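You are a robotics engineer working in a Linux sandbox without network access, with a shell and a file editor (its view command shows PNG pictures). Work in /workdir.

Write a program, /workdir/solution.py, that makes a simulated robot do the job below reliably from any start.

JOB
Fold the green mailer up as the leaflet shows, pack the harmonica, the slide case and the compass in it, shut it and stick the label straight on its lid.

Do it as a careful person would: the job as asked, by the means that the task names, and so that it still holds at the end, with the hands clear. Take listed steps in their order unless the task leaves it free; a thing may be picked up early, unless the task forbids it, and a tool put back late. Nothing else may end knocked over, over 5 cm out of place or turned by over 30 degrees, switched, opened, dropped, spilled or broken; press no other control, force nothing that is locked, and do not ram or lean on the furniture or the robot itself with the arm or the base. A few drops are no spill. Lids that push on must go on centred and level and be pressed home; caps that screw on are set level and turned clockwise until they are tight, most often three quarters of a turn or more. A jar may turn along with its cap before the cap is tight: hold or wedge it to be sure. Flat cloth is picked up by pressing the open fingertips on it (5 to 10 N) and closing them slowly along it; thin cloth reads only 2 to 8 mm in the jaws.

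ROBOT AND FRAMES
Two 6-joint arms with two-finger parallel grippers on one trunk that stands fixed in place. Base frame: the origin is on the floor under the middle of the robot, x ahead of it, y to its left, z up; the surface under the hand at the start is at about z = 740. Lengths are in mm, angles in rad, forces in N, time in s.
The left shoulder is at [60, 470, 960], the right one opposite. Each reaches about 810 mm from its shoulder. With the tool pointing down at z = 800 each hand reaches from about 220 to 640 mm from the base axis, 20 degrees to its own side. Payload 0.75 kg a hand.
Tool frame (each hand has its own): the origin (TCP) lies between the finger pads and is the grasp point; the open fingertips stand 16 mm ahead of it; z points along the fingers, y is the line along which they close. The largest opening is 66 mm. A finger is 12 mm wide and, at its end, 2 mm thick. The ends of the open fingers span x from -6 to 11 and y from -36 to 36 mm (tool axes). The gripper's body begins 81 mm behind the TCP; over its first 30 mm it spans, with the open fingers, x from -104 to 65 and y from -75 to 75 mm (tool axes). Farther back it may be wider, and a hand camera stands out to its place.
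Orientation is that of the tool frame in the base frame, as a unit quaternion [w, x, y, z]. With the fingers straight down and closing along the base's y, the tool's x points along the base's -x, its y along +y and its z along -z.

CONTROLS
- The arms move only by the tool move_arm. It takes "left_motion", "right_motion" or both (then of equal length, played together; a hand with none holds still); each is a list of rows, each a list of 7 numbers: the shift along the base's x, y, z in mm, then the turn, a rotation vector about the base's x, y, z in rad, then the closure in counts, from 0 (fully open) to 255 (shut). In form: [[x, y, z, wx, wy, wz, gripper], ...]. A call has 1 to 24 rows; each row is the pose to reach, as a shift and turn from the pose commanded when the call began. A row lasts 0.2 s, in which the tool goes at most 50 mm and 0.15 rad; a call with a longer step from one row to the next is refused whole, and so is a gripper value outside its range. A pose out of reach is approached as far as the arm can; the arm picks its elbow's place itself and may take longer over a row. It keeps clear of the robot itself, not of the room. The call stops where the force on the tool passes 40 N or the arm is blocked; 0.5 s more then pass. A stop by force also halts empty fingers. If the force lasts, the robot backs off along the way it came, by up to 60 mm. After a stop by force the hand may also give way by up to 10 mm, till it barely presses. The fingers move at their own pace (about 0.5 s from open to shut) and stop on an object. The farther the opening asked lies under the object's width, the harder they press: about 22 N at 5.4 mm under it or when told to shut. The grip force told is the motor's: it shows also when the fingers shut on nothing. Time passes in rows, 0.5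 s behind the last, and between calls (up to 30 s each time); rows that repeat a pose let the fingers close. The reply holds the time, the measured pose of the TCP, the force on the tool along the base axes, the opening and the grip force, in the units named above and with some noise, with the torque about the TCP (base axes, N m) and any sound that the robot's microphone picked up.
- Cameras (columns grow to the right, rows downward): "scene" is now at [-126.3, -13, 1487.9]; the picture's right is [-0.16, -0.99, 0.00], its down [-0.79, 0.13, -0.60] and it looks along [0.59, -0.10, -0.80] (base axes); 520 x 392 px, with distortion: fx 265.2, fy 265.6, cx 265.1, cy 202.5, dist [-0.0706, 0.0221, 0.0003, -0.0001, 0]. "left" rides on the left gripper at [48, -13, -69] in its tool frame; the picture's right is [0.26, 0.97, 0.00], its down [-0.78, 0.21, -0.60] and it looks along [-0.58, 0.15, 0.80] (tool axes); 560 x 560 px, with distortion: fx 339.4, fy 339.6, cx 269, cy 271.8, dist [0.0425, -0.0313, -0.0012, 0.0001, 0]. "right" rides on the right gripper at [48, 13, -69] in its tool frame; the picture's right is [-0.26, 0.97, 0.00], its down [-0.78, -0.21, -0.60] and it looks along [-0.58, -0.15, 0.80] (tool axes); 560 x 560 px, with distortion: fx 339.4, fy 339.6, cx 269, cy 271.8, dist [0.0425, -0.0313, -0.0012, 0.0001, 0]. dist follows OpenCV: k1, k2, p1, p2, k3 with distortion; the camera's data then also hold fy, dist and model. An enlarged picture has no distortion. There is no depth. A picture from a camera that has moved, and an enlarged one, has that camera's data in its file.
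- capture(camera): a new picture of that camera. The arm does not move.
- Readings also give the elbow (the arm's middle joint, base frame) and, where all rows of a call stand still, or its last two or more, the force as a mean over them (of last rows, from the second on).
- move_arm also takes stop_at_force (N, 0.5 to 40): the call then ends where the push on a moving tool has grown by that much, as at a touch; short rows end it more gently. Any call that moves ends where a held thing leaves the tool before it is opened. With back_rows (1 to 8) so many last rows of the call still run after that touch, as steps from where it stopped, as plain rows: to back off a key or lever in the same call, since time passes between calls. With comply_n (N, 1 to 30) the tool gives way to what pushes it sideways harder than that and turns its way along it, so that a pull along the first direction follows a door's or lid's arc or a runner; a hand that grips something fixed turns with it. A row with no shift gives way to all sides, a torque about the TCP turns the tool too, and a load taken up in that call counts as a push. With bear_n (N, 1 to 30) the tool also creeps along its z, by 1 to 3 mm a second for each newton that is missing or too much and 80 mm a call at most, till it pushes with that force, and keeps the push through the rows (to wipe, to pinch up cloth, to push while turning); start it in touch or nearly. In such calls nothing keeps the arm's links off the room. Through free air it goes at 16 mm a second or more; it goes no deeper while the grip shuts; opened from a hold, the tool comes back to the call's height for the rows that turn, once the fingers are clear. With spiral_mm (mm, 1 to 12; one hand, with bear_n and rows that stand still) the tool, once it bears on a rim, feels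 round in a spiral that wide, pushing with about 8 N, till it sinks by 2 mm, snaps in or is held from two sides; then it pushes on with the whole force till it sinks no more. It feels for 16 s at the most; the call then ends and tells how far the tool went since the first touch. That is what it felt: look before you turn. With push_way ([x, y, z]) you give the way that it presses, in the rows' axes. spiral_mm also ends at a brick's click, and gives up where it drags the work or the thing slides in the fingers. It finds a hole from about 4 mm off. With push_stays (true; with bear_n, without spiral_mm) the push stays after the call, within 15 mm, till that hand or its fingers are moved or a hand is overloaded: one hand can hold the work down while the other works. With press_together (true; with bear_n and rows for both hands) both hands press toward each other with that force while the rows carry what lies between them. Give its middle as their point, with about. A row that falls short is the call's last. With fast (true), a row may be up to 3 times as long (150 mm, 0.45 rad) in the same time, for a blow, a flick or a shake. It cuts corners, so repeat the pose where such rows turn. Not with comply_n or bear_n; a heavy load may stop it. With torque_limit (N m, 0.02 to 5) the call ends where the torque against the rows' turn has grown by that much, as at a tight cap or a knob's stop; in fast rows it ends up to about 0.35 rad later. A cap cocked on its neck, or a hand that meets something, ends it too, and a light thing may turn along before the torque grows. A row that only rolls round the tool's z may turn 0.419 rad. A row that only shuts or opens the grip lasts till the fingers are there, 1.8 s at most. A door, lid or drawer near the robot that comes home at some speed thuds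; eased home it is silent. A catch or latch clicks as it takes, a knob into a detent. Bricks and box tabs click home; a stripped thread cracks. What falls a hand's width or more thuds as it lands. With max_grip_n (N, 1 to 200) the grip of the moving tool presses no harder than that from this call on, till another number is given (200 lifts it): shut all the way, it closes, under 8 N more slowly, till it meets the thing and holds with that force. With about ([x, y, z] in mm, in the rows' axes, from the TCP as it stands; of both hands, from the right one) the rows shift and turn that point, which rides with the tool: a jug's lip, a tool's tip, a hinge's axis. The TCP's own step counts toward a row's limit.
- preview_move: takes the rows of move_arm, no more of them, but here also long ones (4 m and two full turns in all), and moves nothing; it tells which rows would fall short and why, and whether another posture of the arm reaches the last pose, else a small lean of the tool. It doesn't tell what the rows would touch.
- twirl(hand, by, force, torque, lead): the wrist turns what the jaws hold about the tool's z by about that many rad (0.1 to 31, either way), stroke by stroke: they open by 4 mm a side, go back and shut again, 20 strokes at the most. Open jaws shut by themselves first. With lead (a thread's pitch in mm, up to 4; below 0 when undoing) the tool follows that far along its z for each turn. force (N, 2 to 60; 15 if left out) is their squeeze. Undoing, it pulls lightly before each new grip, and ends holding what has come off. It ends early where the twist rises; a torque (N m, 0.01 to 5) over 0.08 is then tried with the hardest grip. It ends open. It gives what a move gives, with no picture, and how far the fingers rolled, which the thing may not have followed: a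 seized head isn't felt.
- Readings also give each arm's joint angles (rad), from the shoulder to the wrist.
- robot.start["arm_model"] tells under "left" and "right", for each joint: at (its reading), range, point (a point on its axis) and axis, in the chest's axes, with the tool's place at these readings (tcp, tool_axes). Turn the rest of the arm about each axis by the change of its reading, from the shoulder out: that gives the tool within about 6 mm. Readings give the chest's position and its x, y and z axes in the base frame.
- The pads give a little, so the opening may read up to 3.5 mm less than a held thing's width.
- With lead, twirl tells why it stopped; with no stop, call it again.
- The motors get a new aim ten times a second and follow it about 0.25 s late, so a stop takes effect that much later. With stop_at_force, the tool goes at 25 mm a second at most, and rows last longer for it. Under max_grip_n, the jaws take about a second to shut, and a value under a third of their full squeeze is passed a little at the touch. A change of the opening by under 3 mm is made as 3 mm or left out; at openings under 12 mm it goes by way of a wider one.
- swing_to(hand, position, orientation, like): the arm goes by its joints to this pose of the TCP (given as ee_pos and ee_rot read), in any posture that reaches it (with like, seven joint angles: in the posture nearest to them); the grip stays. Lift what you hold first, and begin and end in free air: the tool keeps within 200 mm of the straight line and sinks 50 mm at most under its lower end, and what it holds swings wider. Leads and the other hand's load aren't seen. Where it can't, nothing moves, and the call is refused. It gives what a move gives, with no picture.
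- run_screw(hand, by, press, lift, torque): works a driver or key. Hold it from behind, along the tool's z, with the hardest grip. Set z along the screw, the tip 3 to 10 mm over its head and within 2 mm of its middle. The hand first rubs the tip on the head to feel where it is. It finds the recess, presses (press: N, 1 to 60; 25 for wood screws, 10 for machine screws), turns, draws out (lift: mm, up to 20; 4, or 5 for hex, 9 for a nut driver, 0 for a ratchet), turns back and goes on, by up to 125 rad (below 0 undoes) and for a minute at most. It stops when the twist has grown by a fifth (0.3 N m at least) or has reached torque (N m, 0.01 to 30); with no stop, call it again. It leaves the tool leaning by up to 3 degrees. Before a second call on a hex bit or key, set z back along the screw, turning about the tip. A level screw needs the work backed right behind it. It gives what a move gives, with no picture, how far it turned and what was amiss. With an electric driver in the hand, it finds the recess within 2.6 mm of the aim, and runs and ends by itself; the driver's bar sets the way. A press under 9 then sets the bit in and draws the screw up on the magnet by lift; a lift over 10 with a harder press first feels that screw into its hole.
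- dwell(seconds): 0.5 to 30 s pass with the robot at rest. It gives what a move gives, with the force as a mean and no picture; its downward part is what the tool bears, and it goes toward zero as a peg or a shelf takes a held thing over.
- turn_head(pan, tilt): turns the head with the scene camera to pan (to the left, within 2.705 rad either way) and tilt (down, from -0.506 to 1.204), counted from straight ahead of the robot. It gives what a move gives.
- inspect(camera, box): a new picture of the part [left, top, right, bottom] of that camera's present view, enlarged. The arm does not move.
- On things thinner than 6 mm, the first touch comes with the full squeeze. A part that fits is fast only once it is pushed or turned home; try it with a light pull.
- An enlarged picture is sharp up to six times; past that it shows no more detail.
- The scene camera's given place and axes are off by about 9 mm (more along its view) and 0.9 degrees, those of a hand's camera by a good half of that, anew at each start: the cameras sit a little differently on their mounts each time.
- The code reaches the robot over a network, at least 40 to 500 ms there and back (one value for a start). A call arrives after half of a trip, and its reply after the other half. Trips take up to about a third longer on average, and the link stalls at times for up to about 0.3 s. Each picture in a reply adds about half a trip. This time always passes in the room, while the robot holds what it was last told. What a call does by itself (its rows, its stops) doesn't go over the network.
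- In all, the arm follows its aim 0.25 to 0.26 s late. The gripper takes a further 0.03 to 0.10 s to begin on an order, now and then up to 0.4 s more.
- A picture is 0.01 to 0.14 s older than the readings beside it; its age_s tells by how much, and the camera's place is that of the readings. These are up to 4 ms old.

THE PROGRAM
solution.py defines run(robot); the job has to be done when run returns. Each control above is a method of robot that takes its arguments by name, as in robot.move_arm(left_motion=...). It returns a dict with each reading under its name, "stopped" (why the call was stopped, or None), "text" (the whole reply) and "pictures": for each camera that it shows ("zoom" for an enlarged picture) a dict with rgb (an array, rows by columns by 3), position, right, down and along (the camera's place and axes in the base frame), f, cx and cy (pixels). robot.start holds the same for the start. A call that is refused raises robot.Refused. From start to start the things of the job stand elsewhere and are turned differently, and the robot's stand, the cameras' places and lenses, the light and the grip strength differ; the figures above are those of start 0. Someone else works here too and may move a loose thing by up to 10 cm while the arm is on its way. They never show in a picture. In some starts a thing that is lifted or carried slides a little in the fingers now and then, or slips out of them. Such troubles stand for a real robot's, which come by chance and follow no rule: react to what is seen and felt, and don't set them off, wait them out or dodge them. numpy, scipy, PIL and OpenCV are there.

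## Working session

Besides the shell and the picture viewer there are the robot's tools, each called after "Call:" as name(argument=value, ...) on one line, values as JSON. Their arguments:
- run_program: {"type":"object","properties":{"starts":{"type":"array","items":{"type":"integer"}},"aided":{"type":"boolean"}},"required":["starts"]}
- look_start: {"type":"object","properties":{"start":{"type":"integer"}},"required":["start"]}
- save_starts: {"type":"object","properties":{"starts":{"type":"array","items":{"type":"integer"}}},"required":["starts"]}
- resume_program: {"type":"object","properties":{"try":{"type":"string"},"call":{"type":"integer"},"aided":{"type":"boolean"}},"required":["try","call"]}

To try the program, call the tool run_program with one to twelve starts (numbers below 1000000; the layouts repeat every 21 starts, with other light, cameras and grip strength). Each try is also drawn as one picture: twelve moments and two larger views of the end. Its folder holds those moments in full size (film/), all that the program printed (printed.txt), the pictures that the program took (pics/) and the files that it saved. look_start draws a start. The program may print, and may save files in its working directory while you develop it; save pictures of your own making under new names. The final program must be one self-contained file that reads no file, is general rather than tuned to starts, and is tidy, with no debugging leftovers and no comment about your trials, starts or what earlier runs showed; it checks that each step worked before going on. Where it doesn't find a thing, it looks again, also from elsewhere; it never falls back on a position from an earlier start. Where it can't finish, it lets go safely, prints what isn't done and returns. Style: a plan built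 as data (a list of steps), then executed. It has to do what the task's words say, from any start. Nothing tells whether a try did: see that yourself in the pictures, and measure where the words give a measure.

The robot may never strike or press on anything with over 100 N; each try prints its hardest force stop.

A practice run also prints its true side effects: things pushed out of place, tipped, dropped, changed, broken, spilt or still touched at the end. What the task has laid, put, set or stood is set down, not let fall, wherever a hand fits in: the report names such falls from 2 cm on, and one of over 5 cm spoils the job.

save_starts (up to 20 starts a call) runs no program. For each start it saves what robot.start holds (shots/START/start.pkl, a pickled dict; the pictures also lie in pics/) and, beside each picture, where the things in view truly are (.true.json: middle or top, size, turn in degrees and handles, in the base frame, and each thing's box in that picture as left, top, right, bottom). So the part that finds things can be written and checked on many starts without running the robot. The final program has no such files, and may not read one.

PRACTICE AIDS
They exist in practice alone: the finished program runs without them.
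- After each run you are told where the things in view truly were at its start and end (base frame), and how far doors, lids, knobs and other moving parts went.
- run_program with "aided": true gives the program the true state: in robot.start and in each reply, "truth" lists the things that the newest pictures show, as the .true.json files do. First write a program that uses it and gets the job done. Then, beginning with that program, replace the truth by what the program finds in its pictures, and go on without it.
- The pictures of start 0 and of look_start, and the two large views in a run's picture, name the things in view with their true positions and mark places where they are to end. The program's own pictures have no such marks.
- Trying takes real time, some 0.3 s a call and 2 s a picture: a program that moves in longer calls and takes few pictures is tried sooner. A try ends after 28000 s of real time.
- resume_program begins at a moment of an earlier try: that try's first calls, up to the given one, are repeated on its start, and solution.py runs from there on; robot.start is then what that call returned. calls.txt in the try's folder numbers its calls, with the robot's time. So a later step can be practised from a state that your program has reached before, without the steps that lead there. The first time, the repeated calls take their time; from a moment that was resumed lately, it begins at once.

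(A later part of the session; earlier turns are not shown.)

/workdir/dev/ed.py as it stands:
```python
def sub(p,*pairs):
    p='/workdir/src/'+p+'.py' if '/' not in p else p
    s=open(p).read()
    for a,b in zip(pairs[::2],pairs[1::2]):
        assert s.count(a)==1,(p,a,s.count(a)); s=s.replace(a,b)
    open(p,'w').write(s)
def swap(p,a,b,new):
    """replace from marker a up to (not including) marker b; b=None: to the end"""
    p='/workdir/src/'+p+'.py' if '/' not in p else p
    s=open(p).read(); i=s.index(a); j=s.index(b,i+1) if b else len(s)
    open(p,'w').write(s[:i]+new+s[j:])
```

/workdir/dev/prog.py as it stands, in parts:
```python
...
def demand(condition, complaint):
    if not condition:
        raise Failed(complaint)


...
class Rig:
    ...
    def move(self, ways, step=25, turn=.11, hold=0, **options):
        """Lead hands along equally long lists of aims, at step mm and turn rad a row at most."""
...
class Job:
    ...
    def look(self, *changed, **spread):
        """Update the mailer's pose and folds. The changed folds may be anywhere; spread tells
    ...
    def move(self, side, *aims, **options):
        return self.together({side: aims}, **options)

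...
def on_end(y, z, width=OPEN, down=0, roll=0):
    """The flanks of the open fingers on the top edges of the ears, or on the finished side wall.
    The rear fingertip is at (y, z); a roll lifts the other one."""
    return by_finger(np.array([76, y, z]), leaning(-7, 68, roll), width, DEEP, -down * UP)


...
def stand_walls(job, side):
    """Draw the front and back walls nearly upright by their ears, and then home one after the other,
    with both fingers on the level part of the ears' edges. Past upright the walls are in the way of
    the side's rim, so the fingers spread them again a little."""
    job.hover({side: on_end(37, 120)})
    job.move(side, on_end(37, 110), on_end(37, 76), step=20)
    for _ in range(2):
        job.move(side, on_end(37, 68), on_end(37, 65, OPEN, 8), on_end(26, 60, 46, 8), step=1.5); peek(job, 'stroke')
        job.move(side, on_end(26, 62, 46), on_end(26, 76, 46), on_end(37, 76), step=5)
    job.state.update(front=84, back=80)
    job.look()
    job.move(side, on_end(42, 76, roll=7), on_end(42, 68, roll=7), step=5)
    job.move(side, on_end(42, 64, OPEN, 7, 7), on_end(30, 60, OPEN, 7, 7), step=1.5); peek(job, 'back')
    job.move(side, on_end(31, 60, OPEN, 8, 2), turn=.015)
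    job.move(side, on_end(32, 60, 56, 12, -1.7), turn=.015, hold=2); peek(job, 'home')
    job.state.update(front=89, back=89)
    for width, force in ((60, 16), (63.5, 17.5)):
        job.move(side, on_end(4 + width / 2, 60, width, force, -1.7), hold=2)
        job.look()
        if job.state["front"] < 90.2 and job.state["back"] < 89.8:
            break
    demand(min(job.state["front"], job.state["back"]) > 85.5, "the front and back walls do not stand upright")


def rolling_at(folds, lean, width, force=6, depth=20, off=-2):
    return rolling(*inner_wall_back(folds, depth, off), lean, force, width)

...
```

```bash
cd /workdir && cat src/50_job.py src/55_survey.py src/60_handling.py
```

```text
# ---------------------------------------------------------------- the robot at its table

class Job:
    """The robot and what it knows of the table. Aims are given in the mailer's frame, with x
    towards the side of the hand that they are for."""

    def __init__(self, robot):
        self.robot, self.rig = robot, Rig(robot)
        self.state = {"x": 350, "y": 0, "yaw": -90, **dict.fromkeys(FOLDS, 0)}
        self.scene, self.scene_error = None, np.zeros(6)
        self.things = {}
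        self.leaflet = self.backdrop = self.covered = NO_POINTS
        self.load, self.taken_from = {LEFT: (), RIGHT: ()}, None

    @property
    def pose(self):
        return np.array([self.state["x"], self.state["y"], np.radians(self.state["yaw"])])

    @pose.setter
    def pose(self, pose):
        self.state.update(x=pose[0], y=pose[1], yaw=np.degrees(pose[2]))

    def locked(self, side):
        return self.state[part(side, "outer")] > 80

    def overview(self):
        self.scene = self.robot.capture(camera="scene")["pictures"]["scene"]
        return nudged(self.scene, self.scene_error)

    def zoom(self, points, margin=30):
        """An enlarged scene picture of these points and margin mm around them."""
        view = nudged(self.scene, self.scene_error)
        pixels = project(view, points)
        border = margin * view["f"] / np.linalg.norm(np.mean(points, 0) - view["position"])
        box = np.clip([pixels.min(0) - border, pixels.max(0) + border], 0, view["rgb"].shape[1::-1])
        demand((box[1] - box[0]).min() > 8, "a place is out of sight")
        reply = self.robot.inspect(camera="scene", box=[int(v) for v in box.ravel()])
        return nudged(reply["pictures"]["zoom"], self.scene_error)

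    def hand_picture(self, side):
        arm = self.rig.arms[side]
        return hand_view(side, arm.joints, self.robot.capture(camera=HAND[side])["pictures"][HAND[side]], arm.errors)

    def search(self):
        """Find the mailer anew in the whole scene."""
        tracker = Tracker(self.overview(), self.backdrop)
        self.state = tracker.refine(tracker.jump(tracker.jump(self.state)), dict(x=30, y=30, yaw=10), (4, 4, 2, 1))

    def look(self, *changed, **spread):
        """Update the mailer's pose and folds. The changed folds may be anywhere; spread tells
        by how many degrees others may have moved."""
        loose = [wall for wall in ("front", "back") if self.state[wall] > 30 and not any(map(self.locked, HAND))]
        spread = {"x": 10, "y": 10, "yaw": 5, **dict.fromkeys(loose, 3), **dict.fromkeys(changed, 10), **spread}
        for _ in range(3):
            tracker = Tracker(self.zoom(card_points(self.pose, self.state)), self.backdrop,
                              to_world(self.pose, self.covered))
            state = tracker.follow(self.state, changed, spread)
            if tracker.misfit(state) < .1:
                self.state = state
                return
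            self.search()
        raise Failed("the mailer is not to be made out")

    def zoom_on(self, corners, height):
        return self.zoom(at_height(lattice(*np.transpose(corners), [0])[:, :2], TABLE + height), 0)

    def scan_table(self, find, height, first_areas):
        """What find(view, corners) gives first, in these areas and then all over the table."""
        tiles = [around((x, y), 190) for x in (370, 620) for y in (-400, 400, -150, 150, -600, 600)]
        for corners in [*first_areas, *tiles]:
            found = find(self.zoom_on(corners, height), corners)
            if found is not None:
                return found
        return None

    def locate_item(self, name):
        known = [self.things[n] for n in (name, "board") if n in self.things]
        block = self.scan_table(lambda view, corners: find_item(view, name, corners, .72), BOARD_TOP,
                                [around(thing.pose, 180) for thing in known])
        if block is None:
            raise Failed(f"the {name} is not to be found")
        self.things[name] = block
        return block

    def locate_label(self):
        label = self.scan_table(find_label, FEEDER_SIZE[2], [around(self.things["feeder"].pose, 150)]
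                                if "feeder" in self.things else [around((400, 330), 190)])
        if label is None:
            raise Failed("the label is not to be found")
        self.things["feeder"] = feeder_under(label)
        return label

    def locate_things(self):
        view = self.overview()
        self.leaflet, self.backdrop, board = leaflet_points(view), green_backdrop(view), find_board(view)
        if board:
            self.things["board"] = board
        self.locate_label()
        for name in ITEMS:
            self.locate_item(name)

    def surroundings(self):
        return np.vstack([self.leaflet, *[thing.points() for thing in self.things.values()]])

    def obstacles(self):
        return np.vstack([card_points(self.pose, self.state), self.surroundings()])

    def go(self, side, aim, bent_up=False):
        """Take a hand through free air to an aim in the base frame."""
        stops = Router(self.rig, side, self.obstacles(), self.load[side]).route(postures(side, aim)[bent_up])
        for start, end in zip(stops, stops[1:]):
            for joints in np.linspace(start, end, int(abs(end - start).max() / .9) + 2)[1:]:
                self.rig.swing(side, joints)

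    def park(self, *sides):
        for side in sides or HAND:
            if np.linalg.norm(self.rig.arms[side].aim.tip - home(side).tip) > 1:
                self.go(side, home(side))

    def travel(self, side, aim, bent_up=False, pose=None):
        self.go(side, aim.based(self.pose if pose is None else pose, side), bent_up)

    def confirm(self):
        """Make sure that the mailer has not been moved."""
        before = self.state
        self.look()
        demand(distance(before, self.state) < 12, "the mailer was moved")

    def hover(self, aims):
        for side, aim in aims.items():
            self.travel(side, aim)
        self.confirm()

    def here(self, side):
        return self.rig.arms[side].aim.seen_from(self.pose, side)

    def together(self, ways, pose=None, **options):
        pose = self.pose if pose is None else pose
        return self.rig.move({side: [aim.based(pose, side) for aim in aims] for side, aims in ways.items()}, **options)

    def move(self, side, *aims, **options):
        return self.together({side: aims}, **options)

# ---------------------------------------------------------------- step: get to know the room

Viewpoint = namedtuple("Viewpoint", "swivel tilt roll ahead aside distance")
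VIEWPOINTS = [Viewpoint(*v) for v in (
    (20, 15, 0, 60, 80, 330), (70, 10, -50, 0, 40, 300), (80, 35, 40, 60, 60, 260), (45, 0, 70, 40, 100, 330),
    (90, 25, -100, 20, 120, 260), (60, 30, 0, -20, 150, 220), (30, 20, -130, 40, 120, 300))]


def view_aim(side, pose, view):
    axes = rot_z(side * view.swivel) @ rot_y(-view.tilt) @ rot_z(-side * view.roll) @ DOWN
    target = np.array([pose[0] + view.ahead, pose[1] - side * view.aside, TABLE])
    tip = target - axes @ (view.distance * unit([-.35, -.1 * side, .93]) + [48, 0, -69] - TIP)
    tip[0] = max(tip[0], 290)
    inward = unit((shoulder(side) - tip) * [1, 1, 0])
    aims = [Aim(tip + d * inward, axes) for d in range(0, 200, 10)]
    return next((aim for aim in aims if freedom(side, [aim]) > 14), None)


def survey(job):
    """Find the blank and the things, and learn the arms' and cameras' errors from views of the blank."""
    job.park(RIGHT, LEFT)
    job.rig.read(job.robot.turn_head(pan=0.0, tilt=.95))
    job.search()
    job.look()
    job.locate_things()
    first_pose, sightings = job.pose, []
    for side in HAND:
        arm = job.rig.arms[side]
        for viewpoint in VIEWPOINTS:
            aim = view_aim(side, job.pose, viewpoint)
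            if aim is None:
                continue
            job.go(side, aim)
            view = job.robot.capture(camera=HAND[side])["pictures"][HAND[side]]
            match = match_outline(hand_view(side, arm.joints, view, arm.errors), job.pose, (.08, 15))
            if match:
                sightings.append((side, arm.joints, view, match))
                job.pose = solve_errors(job.rig, sightings, job.pose, first_pose)
        job.park(side)
        if sum(s[0] == side for s in sightings) < 4:
            raise Failed("too few views of the blank")
    pose, job.pose = job.pose, first_pose
    job.look()
    if np.linalg.norm((job.pose - first_pose) * [1, 1, 200]) > 3:
        raise Failed("the blank was moved")
    job.pose = pose
    for _ in range(2):
        match = match_outline(job.zoom(card_points(pose, {})), pose, (.02, 10))
        if match is None:
            raise Failed("the blank is not to be made out")
        job.scene_error = job.scene_error + match.change
    job.locate_things()


# ---------------------------------------------------------------- holding and moving the mailer

SQUARE = -np.pi / 2
ACROSS, DEEP = np.eye(3)[:2]


def leaning(azimuth, tilt, roll):
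    """Fingers down, with the hand's body tilted towards an azimuth and rolled about the fingers."""
    return rot_z(azimuth) @ rot_y(tilt) @ tool_axes(-UP, -DEEP) @ rot_z(roll)


def sideways(tilt, bracket_in_front=False):
    """Fingers down and closing across the mailer, with the hand's body tilted to the right."""
    return leaning(0, tilt, -90 if bracket_in_front else 90)


def by_finger(point, axes, width, towards, force=(0, 0, 0)):
    """The aim that puts at a point the one fingertip which lies towards that side of the hand."""
    return Aim(point - axes[:, 1] * np.sign(axes[:, 1] @ towards) * width / 2, axes, width, force)


def on_card(x, y, axes):
    """The shut fingertips in touch with card that lies on the table."""
    return Aim(np.array([x, y, CARD + 6 * abs(axes[2, 0]) + 2 * abs(axes[2, 1])]), axes, 0)


def press_on(job, aims, force, approach=100 * UP):
    """Bring each hand down on its aim and keep it pressing."""
    job.hover({side: aim.shifted(approach) for side, aim in aims.items()})
    job.together({s: [a.shifted(.7 * approach), a.shifted(.06 * approach)] for s, a in aims.items()})
    job.together({s: [a, a.pushing(-force * UP)] for s, a in aims.items()}, step=3)
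    job.confirm()


def lift_off(job, *sides, approach=100 * UP):
    eased = {side: job.here(side).pushing((0, 0, 0)) for side in sides}
    job.together({side: [aim, aim.shifted(approach)] for side, aim in eased.items()})


def wrist_bend(job, side, aims):
    """Whether these aims are better reached with the wrist bent up."""
    based = [aim.based(job.pose, side) for aim in aims]
    return bool(freedom(side, based, True) > freedom(side, based, False))


UNDER_LID = np.array([0, -45, 130])
FLOOR_BRACE = Aim(np.array([0, -6, 4.0]), rot_x(12) @ sideways(0, True), OPEN)


def sliding_grips(job):
    """Where to press to slide the mailer, how hard and from where to come. Two hands can turn it.
    With things in it, it is not pressed but pinched by its front wall."""
    if job.state["lid"] > 70:
        return {RIGHT: Aim(np.array([0, 0, 60.0]), leaning(0, 20, 0), OPEN)}, 14, 70 * UP
    if len(job.covered):
        return {RIGHT: Aim(np.array([24, -56.5, 40]), rot_x(10) @ leaning(0, 0, 0), 24)}, 0, 70 * UP
    if max(job.state["left outer"], job.state["right outer"]) > 15:
        return {RIGHT: FLOOR_BRACE}, 14, UNDER_LID
    x, y, axes = (75, 70, sideways(25)) if job.state["back"] < 10 else (125, -18, sideways(4, True))
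    return {side: on_card(x, y, rot_z(side * (-90 - job.state["yaw"])) @ axes) for side in HAND}, 13, 90 * UP


class Crowding:
    """Rates places of the mailer by how close they bring it, and hands at work on it, to the
    things, the trunk and the ends of the joints. The work is a list of (side, aims)."""

    def __init__(self, job, work):
        self.work, self.tree = work, cKDTree(job.surroundings())
        self.card = to_local(job.pose, card_points(job.pose, job.state))[::2]
        aims = [aim.mirrored(side) for side, aims in work for aim in aims]
        self.centres = np.vstack([a.tip + (hand_balls(a.width)[:, :3] - TIP) @ a.axes.T for a in aims])
        self.radii = np.tile(hand_balls(0)[:, 3], len(aims))

    def of_card(self, pose):
        return max(0, 15 - self.tree.query(to_world(pose, self.card), distance_upper_bound=15)[0].min()) ** 2

    def __call__(self, pose):
        room = (free_room(self.tree, to_world(pose, self.centres)) - self.radii).min()
        free = min(max(freedom(side, [a.based(pose, side) for a in aims], bent_up) for bent_up in (False, True))
                   for side, aims in self.work)
        return self.of_card(pose) + max(0, 12 - room) ** 2 + max(0, 12 - free) ** 2


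def slide_mailer(job, goal, crowding):
    """The fingers slip a little as they turn the mailer, so they go farther than it has to."""
    grips, force, approach = sliding_grips(job)
    slip = np.clip(.4 * (goal[2] - job.pose[2]), -.12, .12)
    goal = goal + [0, 0, slip]
    start, middle = job.pose, (job.pose + goal) / 2
    detours = [np.r_[middle[:2] + (dx, dy), yaw] for dx in (0, -30) for dy in (0, -30, 30)
               for yaw in (middle[2], start[2], goal[2])]
    path = min((np.vstack([np.linspace(start, via, 5)[:-1], np.linspace(via, goal, 5)]) for via in detours),
               key=lambda poses: sum(map(crowding.of_card, poses)) + np.linalg.norm(poses[4] - middle) / 3)
    press_on(job, grips, force, approach)
    if not force:
        job.move(RIGHT, grips[RIGHT].opened(0), hold=3, max_grip_n=18)
    ways = {}
    for side, grip in grips.items():
        tips = np.array([grip.based(pose, side).tip for pose in path])
        headings = [unit(step + 1e-6 * UP) for step in np.diff(tips, axis=0)]
        ways[side] = [Aim(tip, grip.based(start, side).axes, None, force * (.3 * way - (1 - .15 * way[0]) * UP))
                      for tip, way in zip(tips[1:], headings)]
    job.rig.move(ways, step=10)
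    job.pose = goal - [0, 0, slip]
    if not force:
        job.move(RIGHT, grips[RIGHT], hold=2, max_grip_n=200)
    lift_off(job, *grips, approach=approach)
    job.park()


def make_room(job, *work):
    """With the hands out of the way, see where the mailer is, and slide it to where there is room
    for the work."""
    job.park()
    for _ in range(4):
        job.look()
        crowding, turnable = Crowding(job, work), len(sliding_grips(job)[0]) == 2
        askew = turnable and abs(job.pose[2] - SQUARE) > np.radians(6)
        if not askew and crowding(job.pose) < 20:
            return
        xs = range(345, 430, 10)
        places = lattice(xs, range(-130, 131, 10), [SQUARE if turnable else job.pose[2]])
        costs = np.array([crowding(place) for place in places])
        if not askew and min(costs) > .6 * crowding(job.pose) - 15:
            return
        nearby = cv2.blur(np.minimum(costs, 200).reshape(len(xs), -1), (3, 3), borderType=cv2.BORDER_REPLICATE).ravel()
        costs += nearby / 2 + np.linalg.norm(places - job.pose, axis=1) / 20
        slide_mailer(job, places[costs.argmin()], crowding)
    raise Failed("the mailer does not slide to a free place")
```

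```bash
cd /workdir && ls -d runs/* 2>/dev/null | tail -10; ls | head -30; grep -E "PEEK|LOOK|Trouble|click" $(ls -d */103_start26)/trace.txt | sed -n 1,200p | cut -c1-190 | grep -A40 -m1 stroke
```

```text
runs/102_start3
runs/102_start7
runs/103_start19
runs/103_start22
runs/103_start23
runs/103_start25
runs/103_start26
runs/103_start28
runs/103_start36
runs/103_start39
dev
pics
runs
shots
solution.py
src
start0
309 PEEK stroke F=85 lfe=87 B=81 lbe=93 x=386 y=-66 yaw=-90
312 PEEK stroke F=91 lfe=86 B=92 lbe=92 x=386 y=-66 yaw=-90
314 LOOK 390,-69,-90.6 d[-0.1 -0.8 -0.3] F=85/85 B=78/80 lfe=91/85 lbe=93/93 rfe=89/? rbe=93/? ro=51/? rr=17/-1+-1 
317 PEEK back F=84 lfe=85 B=92 lbe=91 lw=-3 x=386 y=-66 yaw=-90
320 PEEK home F=92 lfe=85 B=91 lbe=98 x=385 y=-66 yaw=-90
322 LOOK 390,-70,-90.2 d[ 1.2 -1.   0.1] F=91/91 B=86/88 lfe=91/86 lbe=93/98 rfe=89/? rbe=93/? ro=51/? rr=17/-1+-1 
324 LOOK 390,-70,-90.4 d[ 1.  -1.  -0.1] F=89/89 B=85/87 lfe=91/87 lbe=93/97 rfe=89/? rbe=93/? ro=51/? rr=17/-1+-1 
331 LOOK 387,-61,-90.4 d[ 0.3 -0.4 -0. ] F=85/? B=78/? lfe=91/? lbe=93/? lr=0/-1+0 rfe=89/88 rbe=93/90 ro=50/51 rr=18/1+13 
332 LOOK 387,-61,-90.3 d[ 0.2 -0.3 -0. ] F=85/? B=78/? lfe=91/? lbe=93/? lr=0/-1+0 rfe=89/88 rbe=93/90 ro=50/51 rr=18/1+13 
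337 LOOK 387,-61,-90.3 d[ 0.4 -0.3 -0. ] F=85/84 B=79/80 lfe=91/77 lbe=93/75 rfe=89/? rbe=93/? ro=50/? rr=18/-1+-1 
340 PEEK stroke F=91 lfe=75 B=92 lbe=76 x=382 y=-58 yaw=-90
343 PEEK stroke F=91 lfe=73 B=92 lbe=78 x=382 y=-58 yaw=-90
345 LOOK 387,-61,-90.4 d[ 0.6 -0.3 -0. ] F=85/84 B=78/80 lfe=91/73 lbe=93/79 rfe=89/? rbe=93/? ro=50/? rr=18/-1+-1 
348 PEEK back F=84 lfe=73 B=92 lbe=78 lw=-3 x=382 y=-58 yaw=-90
351 PEEK home F=92 lfe=74 B=90 lbe=84 x=381 y=-58 yaw=-90
353 LOOK 387,-61,-90.3 d[ 1.7 -0.3 -0. ] F=91/91 B=86/88 lfe=91/74 lbe=93/84 rfe=89/? rbe=93/? ro=50/? rr=18/-1+-1 
355 LOOK 387,-61,-90.2 d[ 1.7 -0.4  0.1] F=89/89 B=85/86 lfe=91/75 lbe=93/83 rfe=89/? rbe=93/? ro=50/? rr=18/-1+-1 
362 LOOK 385,-53,-88.9 d[0.8 0.2 0.4] F=85/? B=78/? lfe=91/? lbe=93/? lr=0/-1+0 rfe=89/88 rbe=93/90 ro=49/51 rr=19/1+13 
363 LOOK 385,-53,-89.0 d[0.8 0.2 0.3] F=85/? B=78/? lfe=91/? lbe=93/? lr=0/-1+0 rfe=89/88 rbe=93/90 ro=49/51 rr=19/1+13 
368 LOOK 385,-53,-89.0 d[1.  0.3 0.3] F=85/84 B=78/80 lfe=91/73 lbe=93/75 rfe=89/? rbe=93/? ro=49/? rr=19/-1+-1 
371 PEEK stroke F=89 lfe=71 B=92 lbe=75 x=380 y=-51 yaw=-89
374 PEEK stroke F=90 lfe=72 B=92 lbe=77 x=380 y=-51 yaw=-89
376 LOOK 385,-54,-89.2 d[0.8 0.2 0.1] F=85/84 B=78/80 lfe=91/73 lbe=93/79 rfe=89/? rbe=93/? ro=49/? rr=19/-1+-1 
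379 PEEK back F=84 lfe=73 B=92 lbe=77 lw=-3 x=380 y=-51 yaw=-89
382 PEEK home F=92 lfe=74 B=90 lbe=84 x=379 y=-51 yaw=-89
384 LOOK 385,-53,-88.7 d[1.5 0.4 0.6] F=90/91 B=85/87 lfe=91/75 lbe=93/82 rfe=89/? rbe=93/? ro=49/? rr=19/-1+-1 
386 LOOK 384,-54,-88.8 d[1.3 0.1 0.5] F=89/89 B=84/85 lfe=91/74 lbe=93/77 rfe=89/? rbe=93/? ro=49/? rr=19/-1+-1 
393 LOOK 383,-45,-87.6 d[ 0.5 -0.5 -0.3] F=85/? B=78/? lfe=91/? lbe=93/? rfe=89/88 rbe=93/90 ro=49/50 rr=18/1+13 
```

```bash
cd /workdir && for r in runs/103_start*; do echo $r; grep -E "PEEK|LOOK|click" $r/trace.txt | cut -c1-130 | grep -A9 -m1 "PEEK home" | sed -E 's/ (lfe|lbe|rfe|rbe|lw|rw|x|y|yaw)=[^ ]*//g'; done
```

```text
runs/103_start19
323 PEEK home F=92 B=91
325 LOOK 386,21,-90.2 d[ 1.6 -0.6 -0.6] F=92/92 B=87/89 ro=51/? rr=14/-1+-1 
327 LOOK 386,21,-90.2 d[ 1.5 -0.6 -0.5] F=90/90 B=86/87 ro=51/? rr=14/-1+-1 
328 PEEK on ears F=90 B=87
333 PEEK up ro=90 rt=15 ri=22
334 LOOK 383,21,-90.6 d[-0.9 -0.1 -1. ] F=90/? B=86/? ro=85/90 rr=14/15+22 
336 PEEK 50 ro=90 rt=55 ri=22
338 PEEK level ro=89 rt=98 ri=23
340 PEEK 32 ro=88 F=88 rt=98 ri=55
343 PEEK shut ro=89 rt=75 ri=104
runs/103_start22
309 PEEK home B=89 F=90
311 LOOK 377,34,-92.5 d[ 0.9  0.4 -0.5] F=89/89 B=87/89 ro=52/? rr=16/-1+-1 
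312 PEEK on ears B=89 F=89
317 PEEK up ri=25 rt=13 ro=90
318 LOOK 375,35,-92.7 d[-0.4  0.6 -0.7] F=89/? B=87/? ro=85/90 rr=16/13+25 
320 PEEK 50 ri=28 rt=49 ro=90
322 PEEK level ri=25 rt=98 ro=89
324 PEEK 32 F=88 ri=54 rt=98 ro=89
330 PEEK shut ri=107 rt=72 ro=89
332 PEEK 5 ri=107 rt=73 ro=89
runs/103_start23
305 PEEK home F=91 B=91
307 LOOK 409,12,-90.0 d[ 0.8 -0.2 -0.3] F=89/89 B=87/89 L=3/0 ro=52/? rr=16/-1+-1 
308 PEEK on ears F=89 B=89
314 PEEK up ri=24 rt=13 ro=90
315 LOOK 406,13,-90.4 d[-1.5  0.9 -0.8] F=89/? B=87/? L=3/? ro=85/90 rr=16/13+24 
317 PEEK 50 ri=27 rt=49 ro=90
319 PEEK level ri=25 rt=98 ro=88
324 PEEK 32 F=88 ri=56 rt=98 ro=88
330 PEEK shut ri=107 rt=73 ro=89
332 PEEK 5 ri=107 rt=73 ro=89
runs/103_start25
293 PEEK home B=90 F=90
295 LOOK 393,11,-84.0 d[ 0.8 -0.  -0.4] F=89/89 B=88/89 ro=52/? rr=18/-1+-1 
296 PEEK on ears B=89 F=89
302 PEEK up ro=90 ri=29 rt=15
303 LOOK 391,12,-84.5 d[-0.4  0.1 -0.9] F=89/? B=88/? ro=85/90 rr=18/15+29 
305 PEEK 50 ro=90 ri=31 rt=49
307 PEEK level ro=88 ri=28 rt=96
312 PEEK 32 F=89 ro=88 ri=56 rt=97
318 PEEK shut ro=90 ri=109 rt=70
320 PEEK 5 ro=89 ri=109 rt=70
runs/103_start26
320 PEEK home F=92 B=91
322 LOOK 390,-70,-90.2 d[ 1.2 -1.   0.1] F=91/91 B=86/88 ro=51/? rr=17/-1+-1 
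324 LOOK 390,-70,-90.4 d[ 1.  -1.  -0.1] F=89/89 B=85/87 ro=51/? rr=17/-1+-1 
331 LOOK 387,-61,-90.4 d[ 0.3 -0.4 -0. ] F=85/? B=78/? lr=0/-1+0 ro=50/51 rr=18/1+13 
332 LOOK 387,-61,-90.3 d[ 0.2 -0.3 -0. ] F=85/? B=78/? lr=0/-1+0 ro=50/51 rr=18/1+13 
337 LOOK 387,-61,-90.3 d[ 0.4 -0.3 -0. ] F=85/84 B=79/80 ro=50/? rr=18/-1+-1 
340 PEEK stroke F=91 B=92
343 PEEK stroke F=91 B=92
345 LOOK 387,-61,-90.4 d[ 0.6 -0.3 -0. ] F=85/84 B=78/80 ro=50/? rr=18/-1+-1 
348 PEEK back F=84 B=92
runs/103_start28
334 PEEK home F=91 B=91
336 LOOK 398,-61,-90.0 d[ 0.6 -0.4  0.2] F=90/90 B=87/88 ro=51/? rr=17/-1+-1 
337 PEEK on ears F=90 B=88
343 PEEK up ro=90 ri=26 rt=13
344 LOOK 397,-60,-90.3 d[-0.5  0.2 -0.1] F=90/? B=87/? ro=85/90 rr=17/13+26 
346 PEEK 50 ro=90 ri=29 rt=45
348 PEEK level ro=89 ri=26 rt=92
353 PEEK 32 ro=88 ri=54 rt=98
359 PEEK shut ro=89 ri=105 rt=75
361 PEEK 5 ro=89 ri=105 rt=75
runs/103_start36
290 PEEK home B=91 F=91
292 LOOK 397,14,-88.5 d[ 1.8 -1.3 -0.4] F=89/89 B=88/89 ro=51/? rr=14/-1+-1 
293 PEEK on ears B=89 F=89
299 PEEK up ro=90 rt=14 ri=22
300 LOOK 394,16,-89.3 d[-1.3 -0.1 -1.2] F=89/? B=88/? ro=85/90 rr=14/14+22 
302 PEEK 50 ro=90 rt=50 ri=24
304 PEEK level ro=90 rt=99 ri=23
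306 PEEK 32 ro=90 rt=99 F=87 ri=54
309 PEEK shut ro=89 rt=73 ri=98
311 PEEK 5 ro=89 rt=72 ri=101
runs/103_start39
320 PEEK home B=90 F=91
322 LOOK 396,-1,-92.0 d[ 1.3 -0.8  0.1] F=90/90 B=87/89 ro=51/? rr=16/-1+-1 
323 PEEK on ears B=89 F=90
329 PEEK up ro=90 rt=14 ri=25
330 LOOK 394,-0,-92.2 d[-0.1  0.1 -0.1] F=90/? B=87/? ro=85/90 rr=16/14+25 
332 PEEK 50 ro=90 rt=49 ri=27
334 PEEK level ro=90 rt=98 ri=26
336 PEEK 32 F=88 ro=90 rt=98 ri=53
342 PEEK shut ro=89 rt=72 ri=107
344 PEEK 5 ro=89 rt=72 ri=107
```

```bash
cd /workdir && python3 - <<'E'
import sys; sys.path.insert(0,'dev')
from ed import *
sub('70_sides','''    job.state.update(front=89, back=89)
    for width, force in ((60, 16), (63.5, 17.5)):
        job.move(side, on_end(4 + width / 2, 60, width, force, -1.7), hold=2)
        job.look()
        if job.state["front"] < 90.2 and job.state["back"] < 89.8:
            break
    demand(min(job.state["front"], job.state["back"]) > 85.5, "the front and back walls do not stand upright")
''','''    job.state.update(front=89, back=89)
    roll = -1.6
    for width, force in ((60, 16), (63.5, 17.5)):
        job.move(side, on_end(4 + width / 2, 60, width, force, roll), hold=2)
        job.look()
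        front, back = job.state["front"], job.state["back"]
        if front < 90.2 and back < 89.8:
            break
        roll += np.clip((front - back - 2) / 3, -1, 1)
    demand(front > 85.5 and back > 83.5, "the front and back walls do not stand upright")
''')
E
cat src/65_walls.py src/75_packing.py
```

```text
# ---------------------------------------------------------------- steps: front wall, back wall, ears

class Flat(namedtuple("Flat", "hinge outward length axes")):
    """A panel that lies on the table, and the open hand whose outer finger works at its cut edge."""

    def at(self, angle, beyond=0, off=-1, press=0, lift=0, width=OPEN):
        cos, sin = cos_sin(angle)
        along, normal = cos * self.outward + sin * UP, cos * UP - sin * self.outward
        point = [*self.hinge, CARD / 2 + 6 * abs(self.axes[2, 0])] + (self.length + beyond) * along + off * normal
        return by_finger(point, self.axes, width, self.outward, lift * normal - press * along)


def pry(job, side, flat, top, press, down, seconds):
    """Stand a finger on the table, press it against the cut edge and take the edge up along its arc."""
    beside = flat.at(0, 8)
    job.travel(side, beside.shifted(70 * UP))
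    job.move(side, beside.shifted(50 * UP), beside.shifted(6 * UP))
    job.move(side, beside, beside.pushing(-down * UP), step=2.5)
    job.move(side, flat.at(0, 6, press=down / 2, lift=-down), flat.at(0, press=press, lift=-down), step=2.5)
    job.move(side, *[flat.at(a, press=np.interp(a, (0, 40), (press, 8.5)), lift=1) for a in np.linspace(0, top, 9)],
             step=4)
    job.rig.wait(seconds)
    job.move(side, flat.at(.7 * top, press=4), flat.at(.5 * top, 4), flat.at(.4 * top, 14), step=10)


FRONT_WALL = Flat((20, -56.5), -DEEP, 58.8, rot_x(12) @ leaning(0, 0, 180))
FRONT_HOLD = on_card(-10, 19, leaning(32, 38, -150))
HANDLE = "right back ear"
BACK_EAR = Flat((95, 82), ACROSS, 53, sideways(10))
BACK_HOLD = on_card(0, 20, leaning(-78, 28, -170))
FLOOR_HOLD = on_card(34, -2, leaning(-70, 18, -158))


def behind_front(angle, force=0):
    """The outer finger behind the front wall, with its tip well past the wall's edge."""
    beyond, off, press, width = (np.interp(angle, (0, 12, 30, 60, 90, 120), values) for values in (
        (-1, -2, -5, -7, -8, -8), (-1, -9, -9, -6, -2, -2), (1.7, 1.7, 1.2, .6, 0, 0), (66, 66, 66, 60, 40, 20)))
    return FRONT_WALL.at(angle, beyond, off, force * press, force, width)


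def nipping(tilt, down=0, width=61):
    """The inner fingertip on the floor beside the front crease, the outer one at the wall's cut edge."""
    return by_finger(np.array([45, -53, 4.0]), rot_x(-tilt) @ leaning(0, 0, 180), width, DEEP, -down * UP)


def front_work():
    return [(RIGHT, [nipping(10), nipping(32)]), (LEFT, [FRONT_HOLD]),
            (RIGHT, [behind_front(9).shifted(-12 * DEEP), behind_front(90), behind_front(140)])]


def square_blank(job):
    make_room(job, *front_work())


def nip_front(job):
    """Squeeze the wall's edge against a finger that presses on the floor, and roll the hand about that finger."""
    start = nipping(-2.5, 0, OPEN)
    job.hover({RIGHT: start.shifted(70 * UP)})
    job.move(RIGHT, start.shifted(45 * UP), start.shifted(6 * UP))
    job.confirm()
    job.rig.settle(RIGHT)
    job.move(RIGHT, start, start.pushing(-19 * UP), step=2.5)
    job.move(RIGHT, nipping(-2.5, 19, 63).opened(50), hold=4, max_grip_n=11)
    job.move(RIGHT, *[nipping(*stage).opened(50) for stage in ((8, 19), (20, 17), (32, 15))], turn=.06)
    job.rig.wait(12)
    job.move(RIGHT, nipping(17, 8).opened(50), turn=.06)
    job.move(RIGHT, nipping(17, 8).opened(OPEN), hold=1, max_grip_n=200)
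    job.move(RIGHT, nipping(10).shifted(-8 * DEEP + 5 * UP).opened(OPEN), nipping(0).shifted(-15 * DEEP + 70 * UP).opened(OPEN),
             step=12)


def raise_front(job):
    make_room(job, *front_work())
    for _ in range(2):
        if job.state["front"] < 9:
            nip_front(job)
            job.state["front"] = 15
            job.park()
            job.look("front")
    demand(job.state["front"] >= 9, "the front wall did not come up")
    press_on(job, {LEFT: FRONT_HOLD}, 21)
    start = job.state["front"]
    job.travel(RIGHT, behind_front(start).shifted(50 * UP - 12 * DEEP))
    job.move(RIGHT, behind_front(start).shifted(-12 * DEEP), step=12)
    job.move(RIGHT, *[behind_front(a, 4) for a in np.linspace(start, 140, 14)], step=6)
    job.rig.wait(20)
    job.move(RIGHT, *[behind_front(a) for a in np.linspace(130, 68, 5)], step=10)
    job.move(RIGHT, job.here(RIGHT).shifted(60 * UP))
    job.state["front"] = 80
    lift_off(job, LEFT)
    job.park()
    job.look("front")
    demand(job.state["front"] > 70, "the front wall does not stand")


def round_ear(wall, ear=None, out=11, off=0, width=0, lift=0, down=0):
    """The jaws round the back wall's right ear, with the lower fingertip out mm from its crease.
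    As the wall rises, the hand lays the ear flat and swings up, clear of the table."""
    slant, swing = (np.interp(wall, (0, 20, 45, 60, 85, 146), angles)
                    for angles in ((43, 38, 26, 16, 0, -9), (0, 0, 8, 17, 34, 34)))
    ear = slant if ear is None else ear
    point = on_panel({"back": wall, HANDLE: ear}, HANDLE, 95 + out, 98, off)
    frames = fold_frames({"back": wall, HANDLE: max(ear, slant - width / 5)})
    axes = rot_x(-max(0, wall - 125) / 2) @ frames[HANDLE][0] @ tool_axes([*np.negative(cos_sin(swing)), 0], UP)
    return Aim(np.maximum(point, (0, 0, 5)) + axes[:, 1] * width / 2, axes, width,
               lift * frames["back"][0][:, 2] - down * UP)


def back_work():
    return [(RIGHT, [BACK_EAR.at(0, 8)]), (LEFT, [BACK_HOLD]),
            (RIGHT, [round_ear(0, 30, 70, -22, OPEN).shifted(80 * UP), *map(round_ear, (0, 45, 85, 146))])]


def raise_back(job):
    """The lid hangs on the back wall's edge, so the wall is folded by a pinch on its ear."""
    make_room(job, *back_work())
    wall = job.state["back"]
    if wall > 72:
        return
    press_on(job, {LEFT: BACK_HOLD}, 18)
    for press, down in ((9, 4.5), (11, 7), (13, 10)):
        if max(wall, job.state[HANDLE]) < 15:
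            pry(job, RIGHT, BACK_EAR, 60, press, down, 6)
            job.move(RIGHT, BACK_EAR.at(26, 35).shifted(70 * UP))
            job.look(HANDLE)
    ear = job.state[HANDLE]
    demand(max(wall, ear) >= 15, "the back ear did not come up")
    beside = round_ear(wall, ear, 70, -22, OPEN)
    job.travel(RIGHT, beside.shifted(80 * UP + 15 * ACROSS), wrist_bend(job, RIGHT, back_work()[-1][1]))
    job.move(RIGHT, beside.shifted(25 * UP + 15 * ACROSS), beside, step=20)
    job.rig.settle(RIGHT)
    job.move(RIGHT, round_ear(wall, ear, 22, -7, OPEN), round_ear(wall, None, 13, -3, 24), step=6)
    job.move(RIGHT, round_ear(wall), hold=4, max_grip_n=22); peek(job, 'pinched')
    demand(1 < job.rig.arms[RIGHT].width < 7, "the back ear is not between the fingers")
    job.move(RIGHT, *[round_ear(a, lift=np.interp(a, (0, 15, 85), (0, 5, 2))) for a in np.linspace(wall, 85, 12)],
             step=6, turn=.06)
    job.move(RIGHT, round_ear(85, down=8))
    job.state.update({"back": 82, HANDLE: 0}); peek(job, '85')
    lift_off(job, LEFT, approach=70 * UP)
    job.park(LEFT)
    job.move(RIGHT, *[round_ear(a, down=np.interp(a, (120, 146), (8, 11))) for a in np.linspace(85, 146, 8)],
             step=6, turn=.06); peek(job, '146')
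    job.rig.wait(20)
    job.move(RIGHT, *[round_ear(a, down=5) for a in np.linspace(140, 88, 5)], round_ear(85), step=6, turn=.06)
    job.move(RIGHT, round_ear(85).opened(30), hold=1, max_grip_n=200)
    job.move(RIGHT, job.here(RIGHT).backed(80))
    job.park()
    job.look("back", HANDLE, lid=3)
    demand(job.state["back"] > 70, "the back wall does not stand")


class Tab(namedtuple("Tab", "name y tilt azimuths force")):
    """An ear or a wing. The shut fingers push it round at y, and swing between two azimuths."""

    def behind(self, state, angle, out=36, off=-4, push=0):
        name = part(RIGHT, self.name)
        rot, shift = fold_frames({**state, name: angle})[name]
        return Aim(rot @ [PANELS[name].hinge[0] + out, self.y, CARD / 2 + off] + shift,
                   leaning(np.interp(angle, (-10, 152), self.azimuths), self.tilt, 0), 0,
                   push * self.force * (rot[:, 2] - .5 * (angle < 60) * rot[:, 0]))

    def approach(self, state, angle):
        clear = self.behind(state, angle - 10, 45, -14)
        return [clear.shifted(35 * ACROSS + 95 * UP), clear.shifted(16 * ACROSS + 45 * UP), clear]

    def retreat(self, state):
        clear = self.behind(state, 75, off=-14)
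        return [*[self.behind(state, a) for a in np.linspace(OVERFOLD, 85, 4)], clear, clear.shifted(40 * ACROSS + 70 * UP)]


EARS = [Tab("back ear", 80, 55, (16, -17), 0), Tab("front ear", -80, 45, (-14, 5), 0)]
WINGS = [Tab("wing", 160, 55, (16, -16), 3)]
OVERFOLD = 152


def fold_tabs(job, side, tabs, hold, force, approach):
    """Fold a side's ears or its wing so far that they spring back to a right angle."""
    names = [part(side, tab.name) for tab in tabs]
    if min(job.state[name] for name in names) > 80:
        return
    make_room(job, (-side, [hold]), *[(side, tab.approach(job.state, 0) + tab.retreat(job.state)) for tab in tabs])
    press_on(job, {-side: hold}, force, approach)
    for tab in tabs:
        start = job.state[part(side, tab.name)]
        if start > 80:
            continue
        way_in, way_out = tab.approach(job.state, start), tab.retreat(job.state)
        job.travel(side, way_in[0], wrist_bend(job, side, way_in + way_out))
        job.move(side, *way_in)
        job.move(side, *[tab.behind(job.state, a, push=1) for a in np.linspace(start, OVERFOLD, 11)], step=9)
        job.rig.wait(16)
        job.move(side, *way_out, step=14)
        job.state[part(side, tab.name)] = 90
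    lift_off(job, -side, approach=approach)
    job.park()
    job.look(*names)
    demand(min(job.state[name] for name in names) > 78, "the card springs back too far")


def fold_ears(job, side):
    fold_tabs(job, side, EARS, FLOOR_HOLD, 15, 110 * UP)


def fold_wing(job, side):
    fold_tabs(job, side, WINGS, FLOOR_BRACE, 22, UNDER_LID)


# ---------------------------------------------------------------- step: pack an item

Place = namedtuple("Place", "tip picked laid turns")
ALONG, CROSSWISE = leaning(0, 0, 0), rot_x(10) @ sideways(0, True)
PLACES = {
    "harmonica": Place((0, 33, 16), ALONG, rot_x(30) @ ALONG, (0, 180)),
    "slide case": Place((-32, -16, 10), CROSSWISE, CROSSWISE, range(0, 360, 90)),
    "compass": Place((35, -16, 10), CROSSWISE, CROSSWISE, range(0, 360, 30)),
}
OVER_MAILER = Aim(np.array([0, -25, 130.0]), rot_x(15) @ sideways(0, True), OPEN)
GRASP_HEIGHT, GENTLE_GRIP = 6.0, 13
CLOSE_FIT, EXPECTED_FIT = .42, .22  # how well a hand camera's view has to fit: anywhere, and where the item should be


def best_grasp(job, name, block):
    """The grasp in the item's own frame that leaves the joints and the fingers the most room."""
    others = cKDTree(np.vstack([card_points(job.pose, job.state),
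                                *[thing.points() for n, thing in job.things.items() if n not in (name, "board")]]))
    balls = hand_balls(OPEN)

    def merit(grasp):
        aim = grasp.based(block.pose, RIGHT)
        room = (free_room(others, aim.tip + (balls[:, :3] - TIP) @ aim.axes.T) - balls[:, 3]).min()
        return min(freedom(RIGHT, [aim, aim.shifted(100 * UP)]), 20 + 2 * room)

    return max((Aim(np.array([0, 0, block.base + GRASP_HEIGHT]), rot_z(turn) @ PLACES[name].picked, OPEN)
                for turn in PLACES[name].turns), key=merit)


def seen_at(view, name, place, tolerance):
    seen = find_item(view, name, around(place, max(ITEMS[name].size) / 2 + 25), EXPECTED_FIT)
    return seen if seen and np.linalg.norm(seen.pose[:2] - place[:2]) < tolerance else None


def holds(job, name):
    return abs(job.rig.arms[RIGHT].width - ITEMS[name].size[1]) < 6


def pick(job, name):
    """Take an item, after a last look at it from close by."""
    block = job.locate_item(name)
    grasp = best_grasp(job, name, block)
    job.travel(RIGHT, grasp.shifted(90 * UP), pose=block.pose)
    job.move(RIGHT, grasp.shifted(70 * UP), grasp.shifted(26 * UP), pose=block.pose, step=20)
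    seen = seen_at(job.hand_picture(RIGHT), name, block.pose, 12)
    note(job, name, block, seen)
    demand(seen, f"the {name} was moved")
    symmetry = np.radians(PLACES[name].turns[1])
    turned = 0 if ITEMS[name].round else (seen.pose[2] - block.pose[2] + symmetry / 2) % symmetry - symmetry / 2
    pose = np.r_[seen.pose[:2], block.pose[2] + turned]
    job.move(RIGHT, grasp.shifted(18 * UP), grasp, pose=pose, step=6)
    job.move(RIGHT, grasp.opened(0), pose=pose, hold=3, max_grip_n=GENTLE_GRIP)
    demand(holds(job, name), f"the {name} is not between the fingers")
    del job.things[name]
    job.load[RIGHT], job.taken_from = [(x, 0, 13, 30) for x in (-30, 0, 30)], job.rig.arms[RIGHT].aim
    job.move(RIGHT, grasp.opened(0).shifted(110 * UP), pose=pose, step=20)


def release(job, opening, way):
    """Open the right hand and take it away, along its fingers."""
    arm = job.rig.arms[RIGHT]
    job.rig.move({RIGHT: [arm.aim.opened(opening)]}, hold=2, max_grip_n=200)
    job.load[RIGHT], job.taken_from = (), None
    job.rig.move({RIGHT: [arm.aim.backed(way)]}, step=20)


def offset_in_hand(job, name):
    """How far the held item has slid from between the fingertips, in the mailer's axes."""
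    view, hand = job.hand_picture(RIGHT), job.rig.arms[RIGHT].true_aim()
    rot = PLACES[name].picked @ hand.axes.T
    view = placed(view, rot @ (view["position"] - hand.tip) + (TABLE + GRASP_HEIGHT) * UP, rot @ camera_axes(view))
    fit, x, y, _ = match_item(view, ITEMS[name], around((0, 0), 80), 0, [0], 1)
    note(job, 'in hand', fit, x, y)
    return np.array([x, y, 0]) * (fit > CLOSE_FIT and np.hypot(x, y) > 5)


def lies_in_mailer(job, name):
    """Whether the item hides the green floor at its place, or is seen elsewhere in the mailer."""
    job.travel(RIGHT, OVER_MAILER)
    job.move(RIGHT, OVER_MAILER)
    view, size = job.hand_picture(RIGHT), ITEMS[name].size
    top = lattice(*[np.linspace(-.4 * s, .4 * s, 15) for s in size[:2]], [size[2]]) + [*PLACES[name].tip[:2], CARD]
    green = map_coordinates(green_and_hidden(view)[0], project(view, to_world(job.pose, top)).T[::-1], order=1)
    note(job, name, 'green', green.mean())
    if green.mean() < .8:
        return True
    seen = find_item(view, name, around(job.pose, 100), CLOSE_FIT)
    return seen and (abs(to_local(job.pose, [*seen.pose[:2], 0])[:2]) < (85, 52)).all()


def pack(job, name):
    if name not in job.things and lies_in_mailer(job, name):
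        return
    laid = Aim(np.array(PLACES[name].tip, float), PLACES[name].laid, 0)
    make_room(job, (RIGHT, [laid, laid.backed(125)]), *lid_work())
    pick(job, name)
    job.hover({RIGHT: laid.backed(125)})
    demand(holds(job, name), f"the {name} slipped out")
    laid = laid.shifted(-offset_in_hand(job, name))
    job.move(RIGHT, laid.backed(90), laid.backed(15), step=15)
    job.rig.settle(RIGHT)
    demand(holds(job, name), f"the {name} slipped out")
    job.move(RIGHT, laid, step=5)
    release(job, ITEMS[name].size[1] + 8, 110)
    job.covered = lattice((-65, 65), (-30, 48), (20,))
    demand(lies_in_mailer(job, name), f"the {name} is not in the mailer")
```

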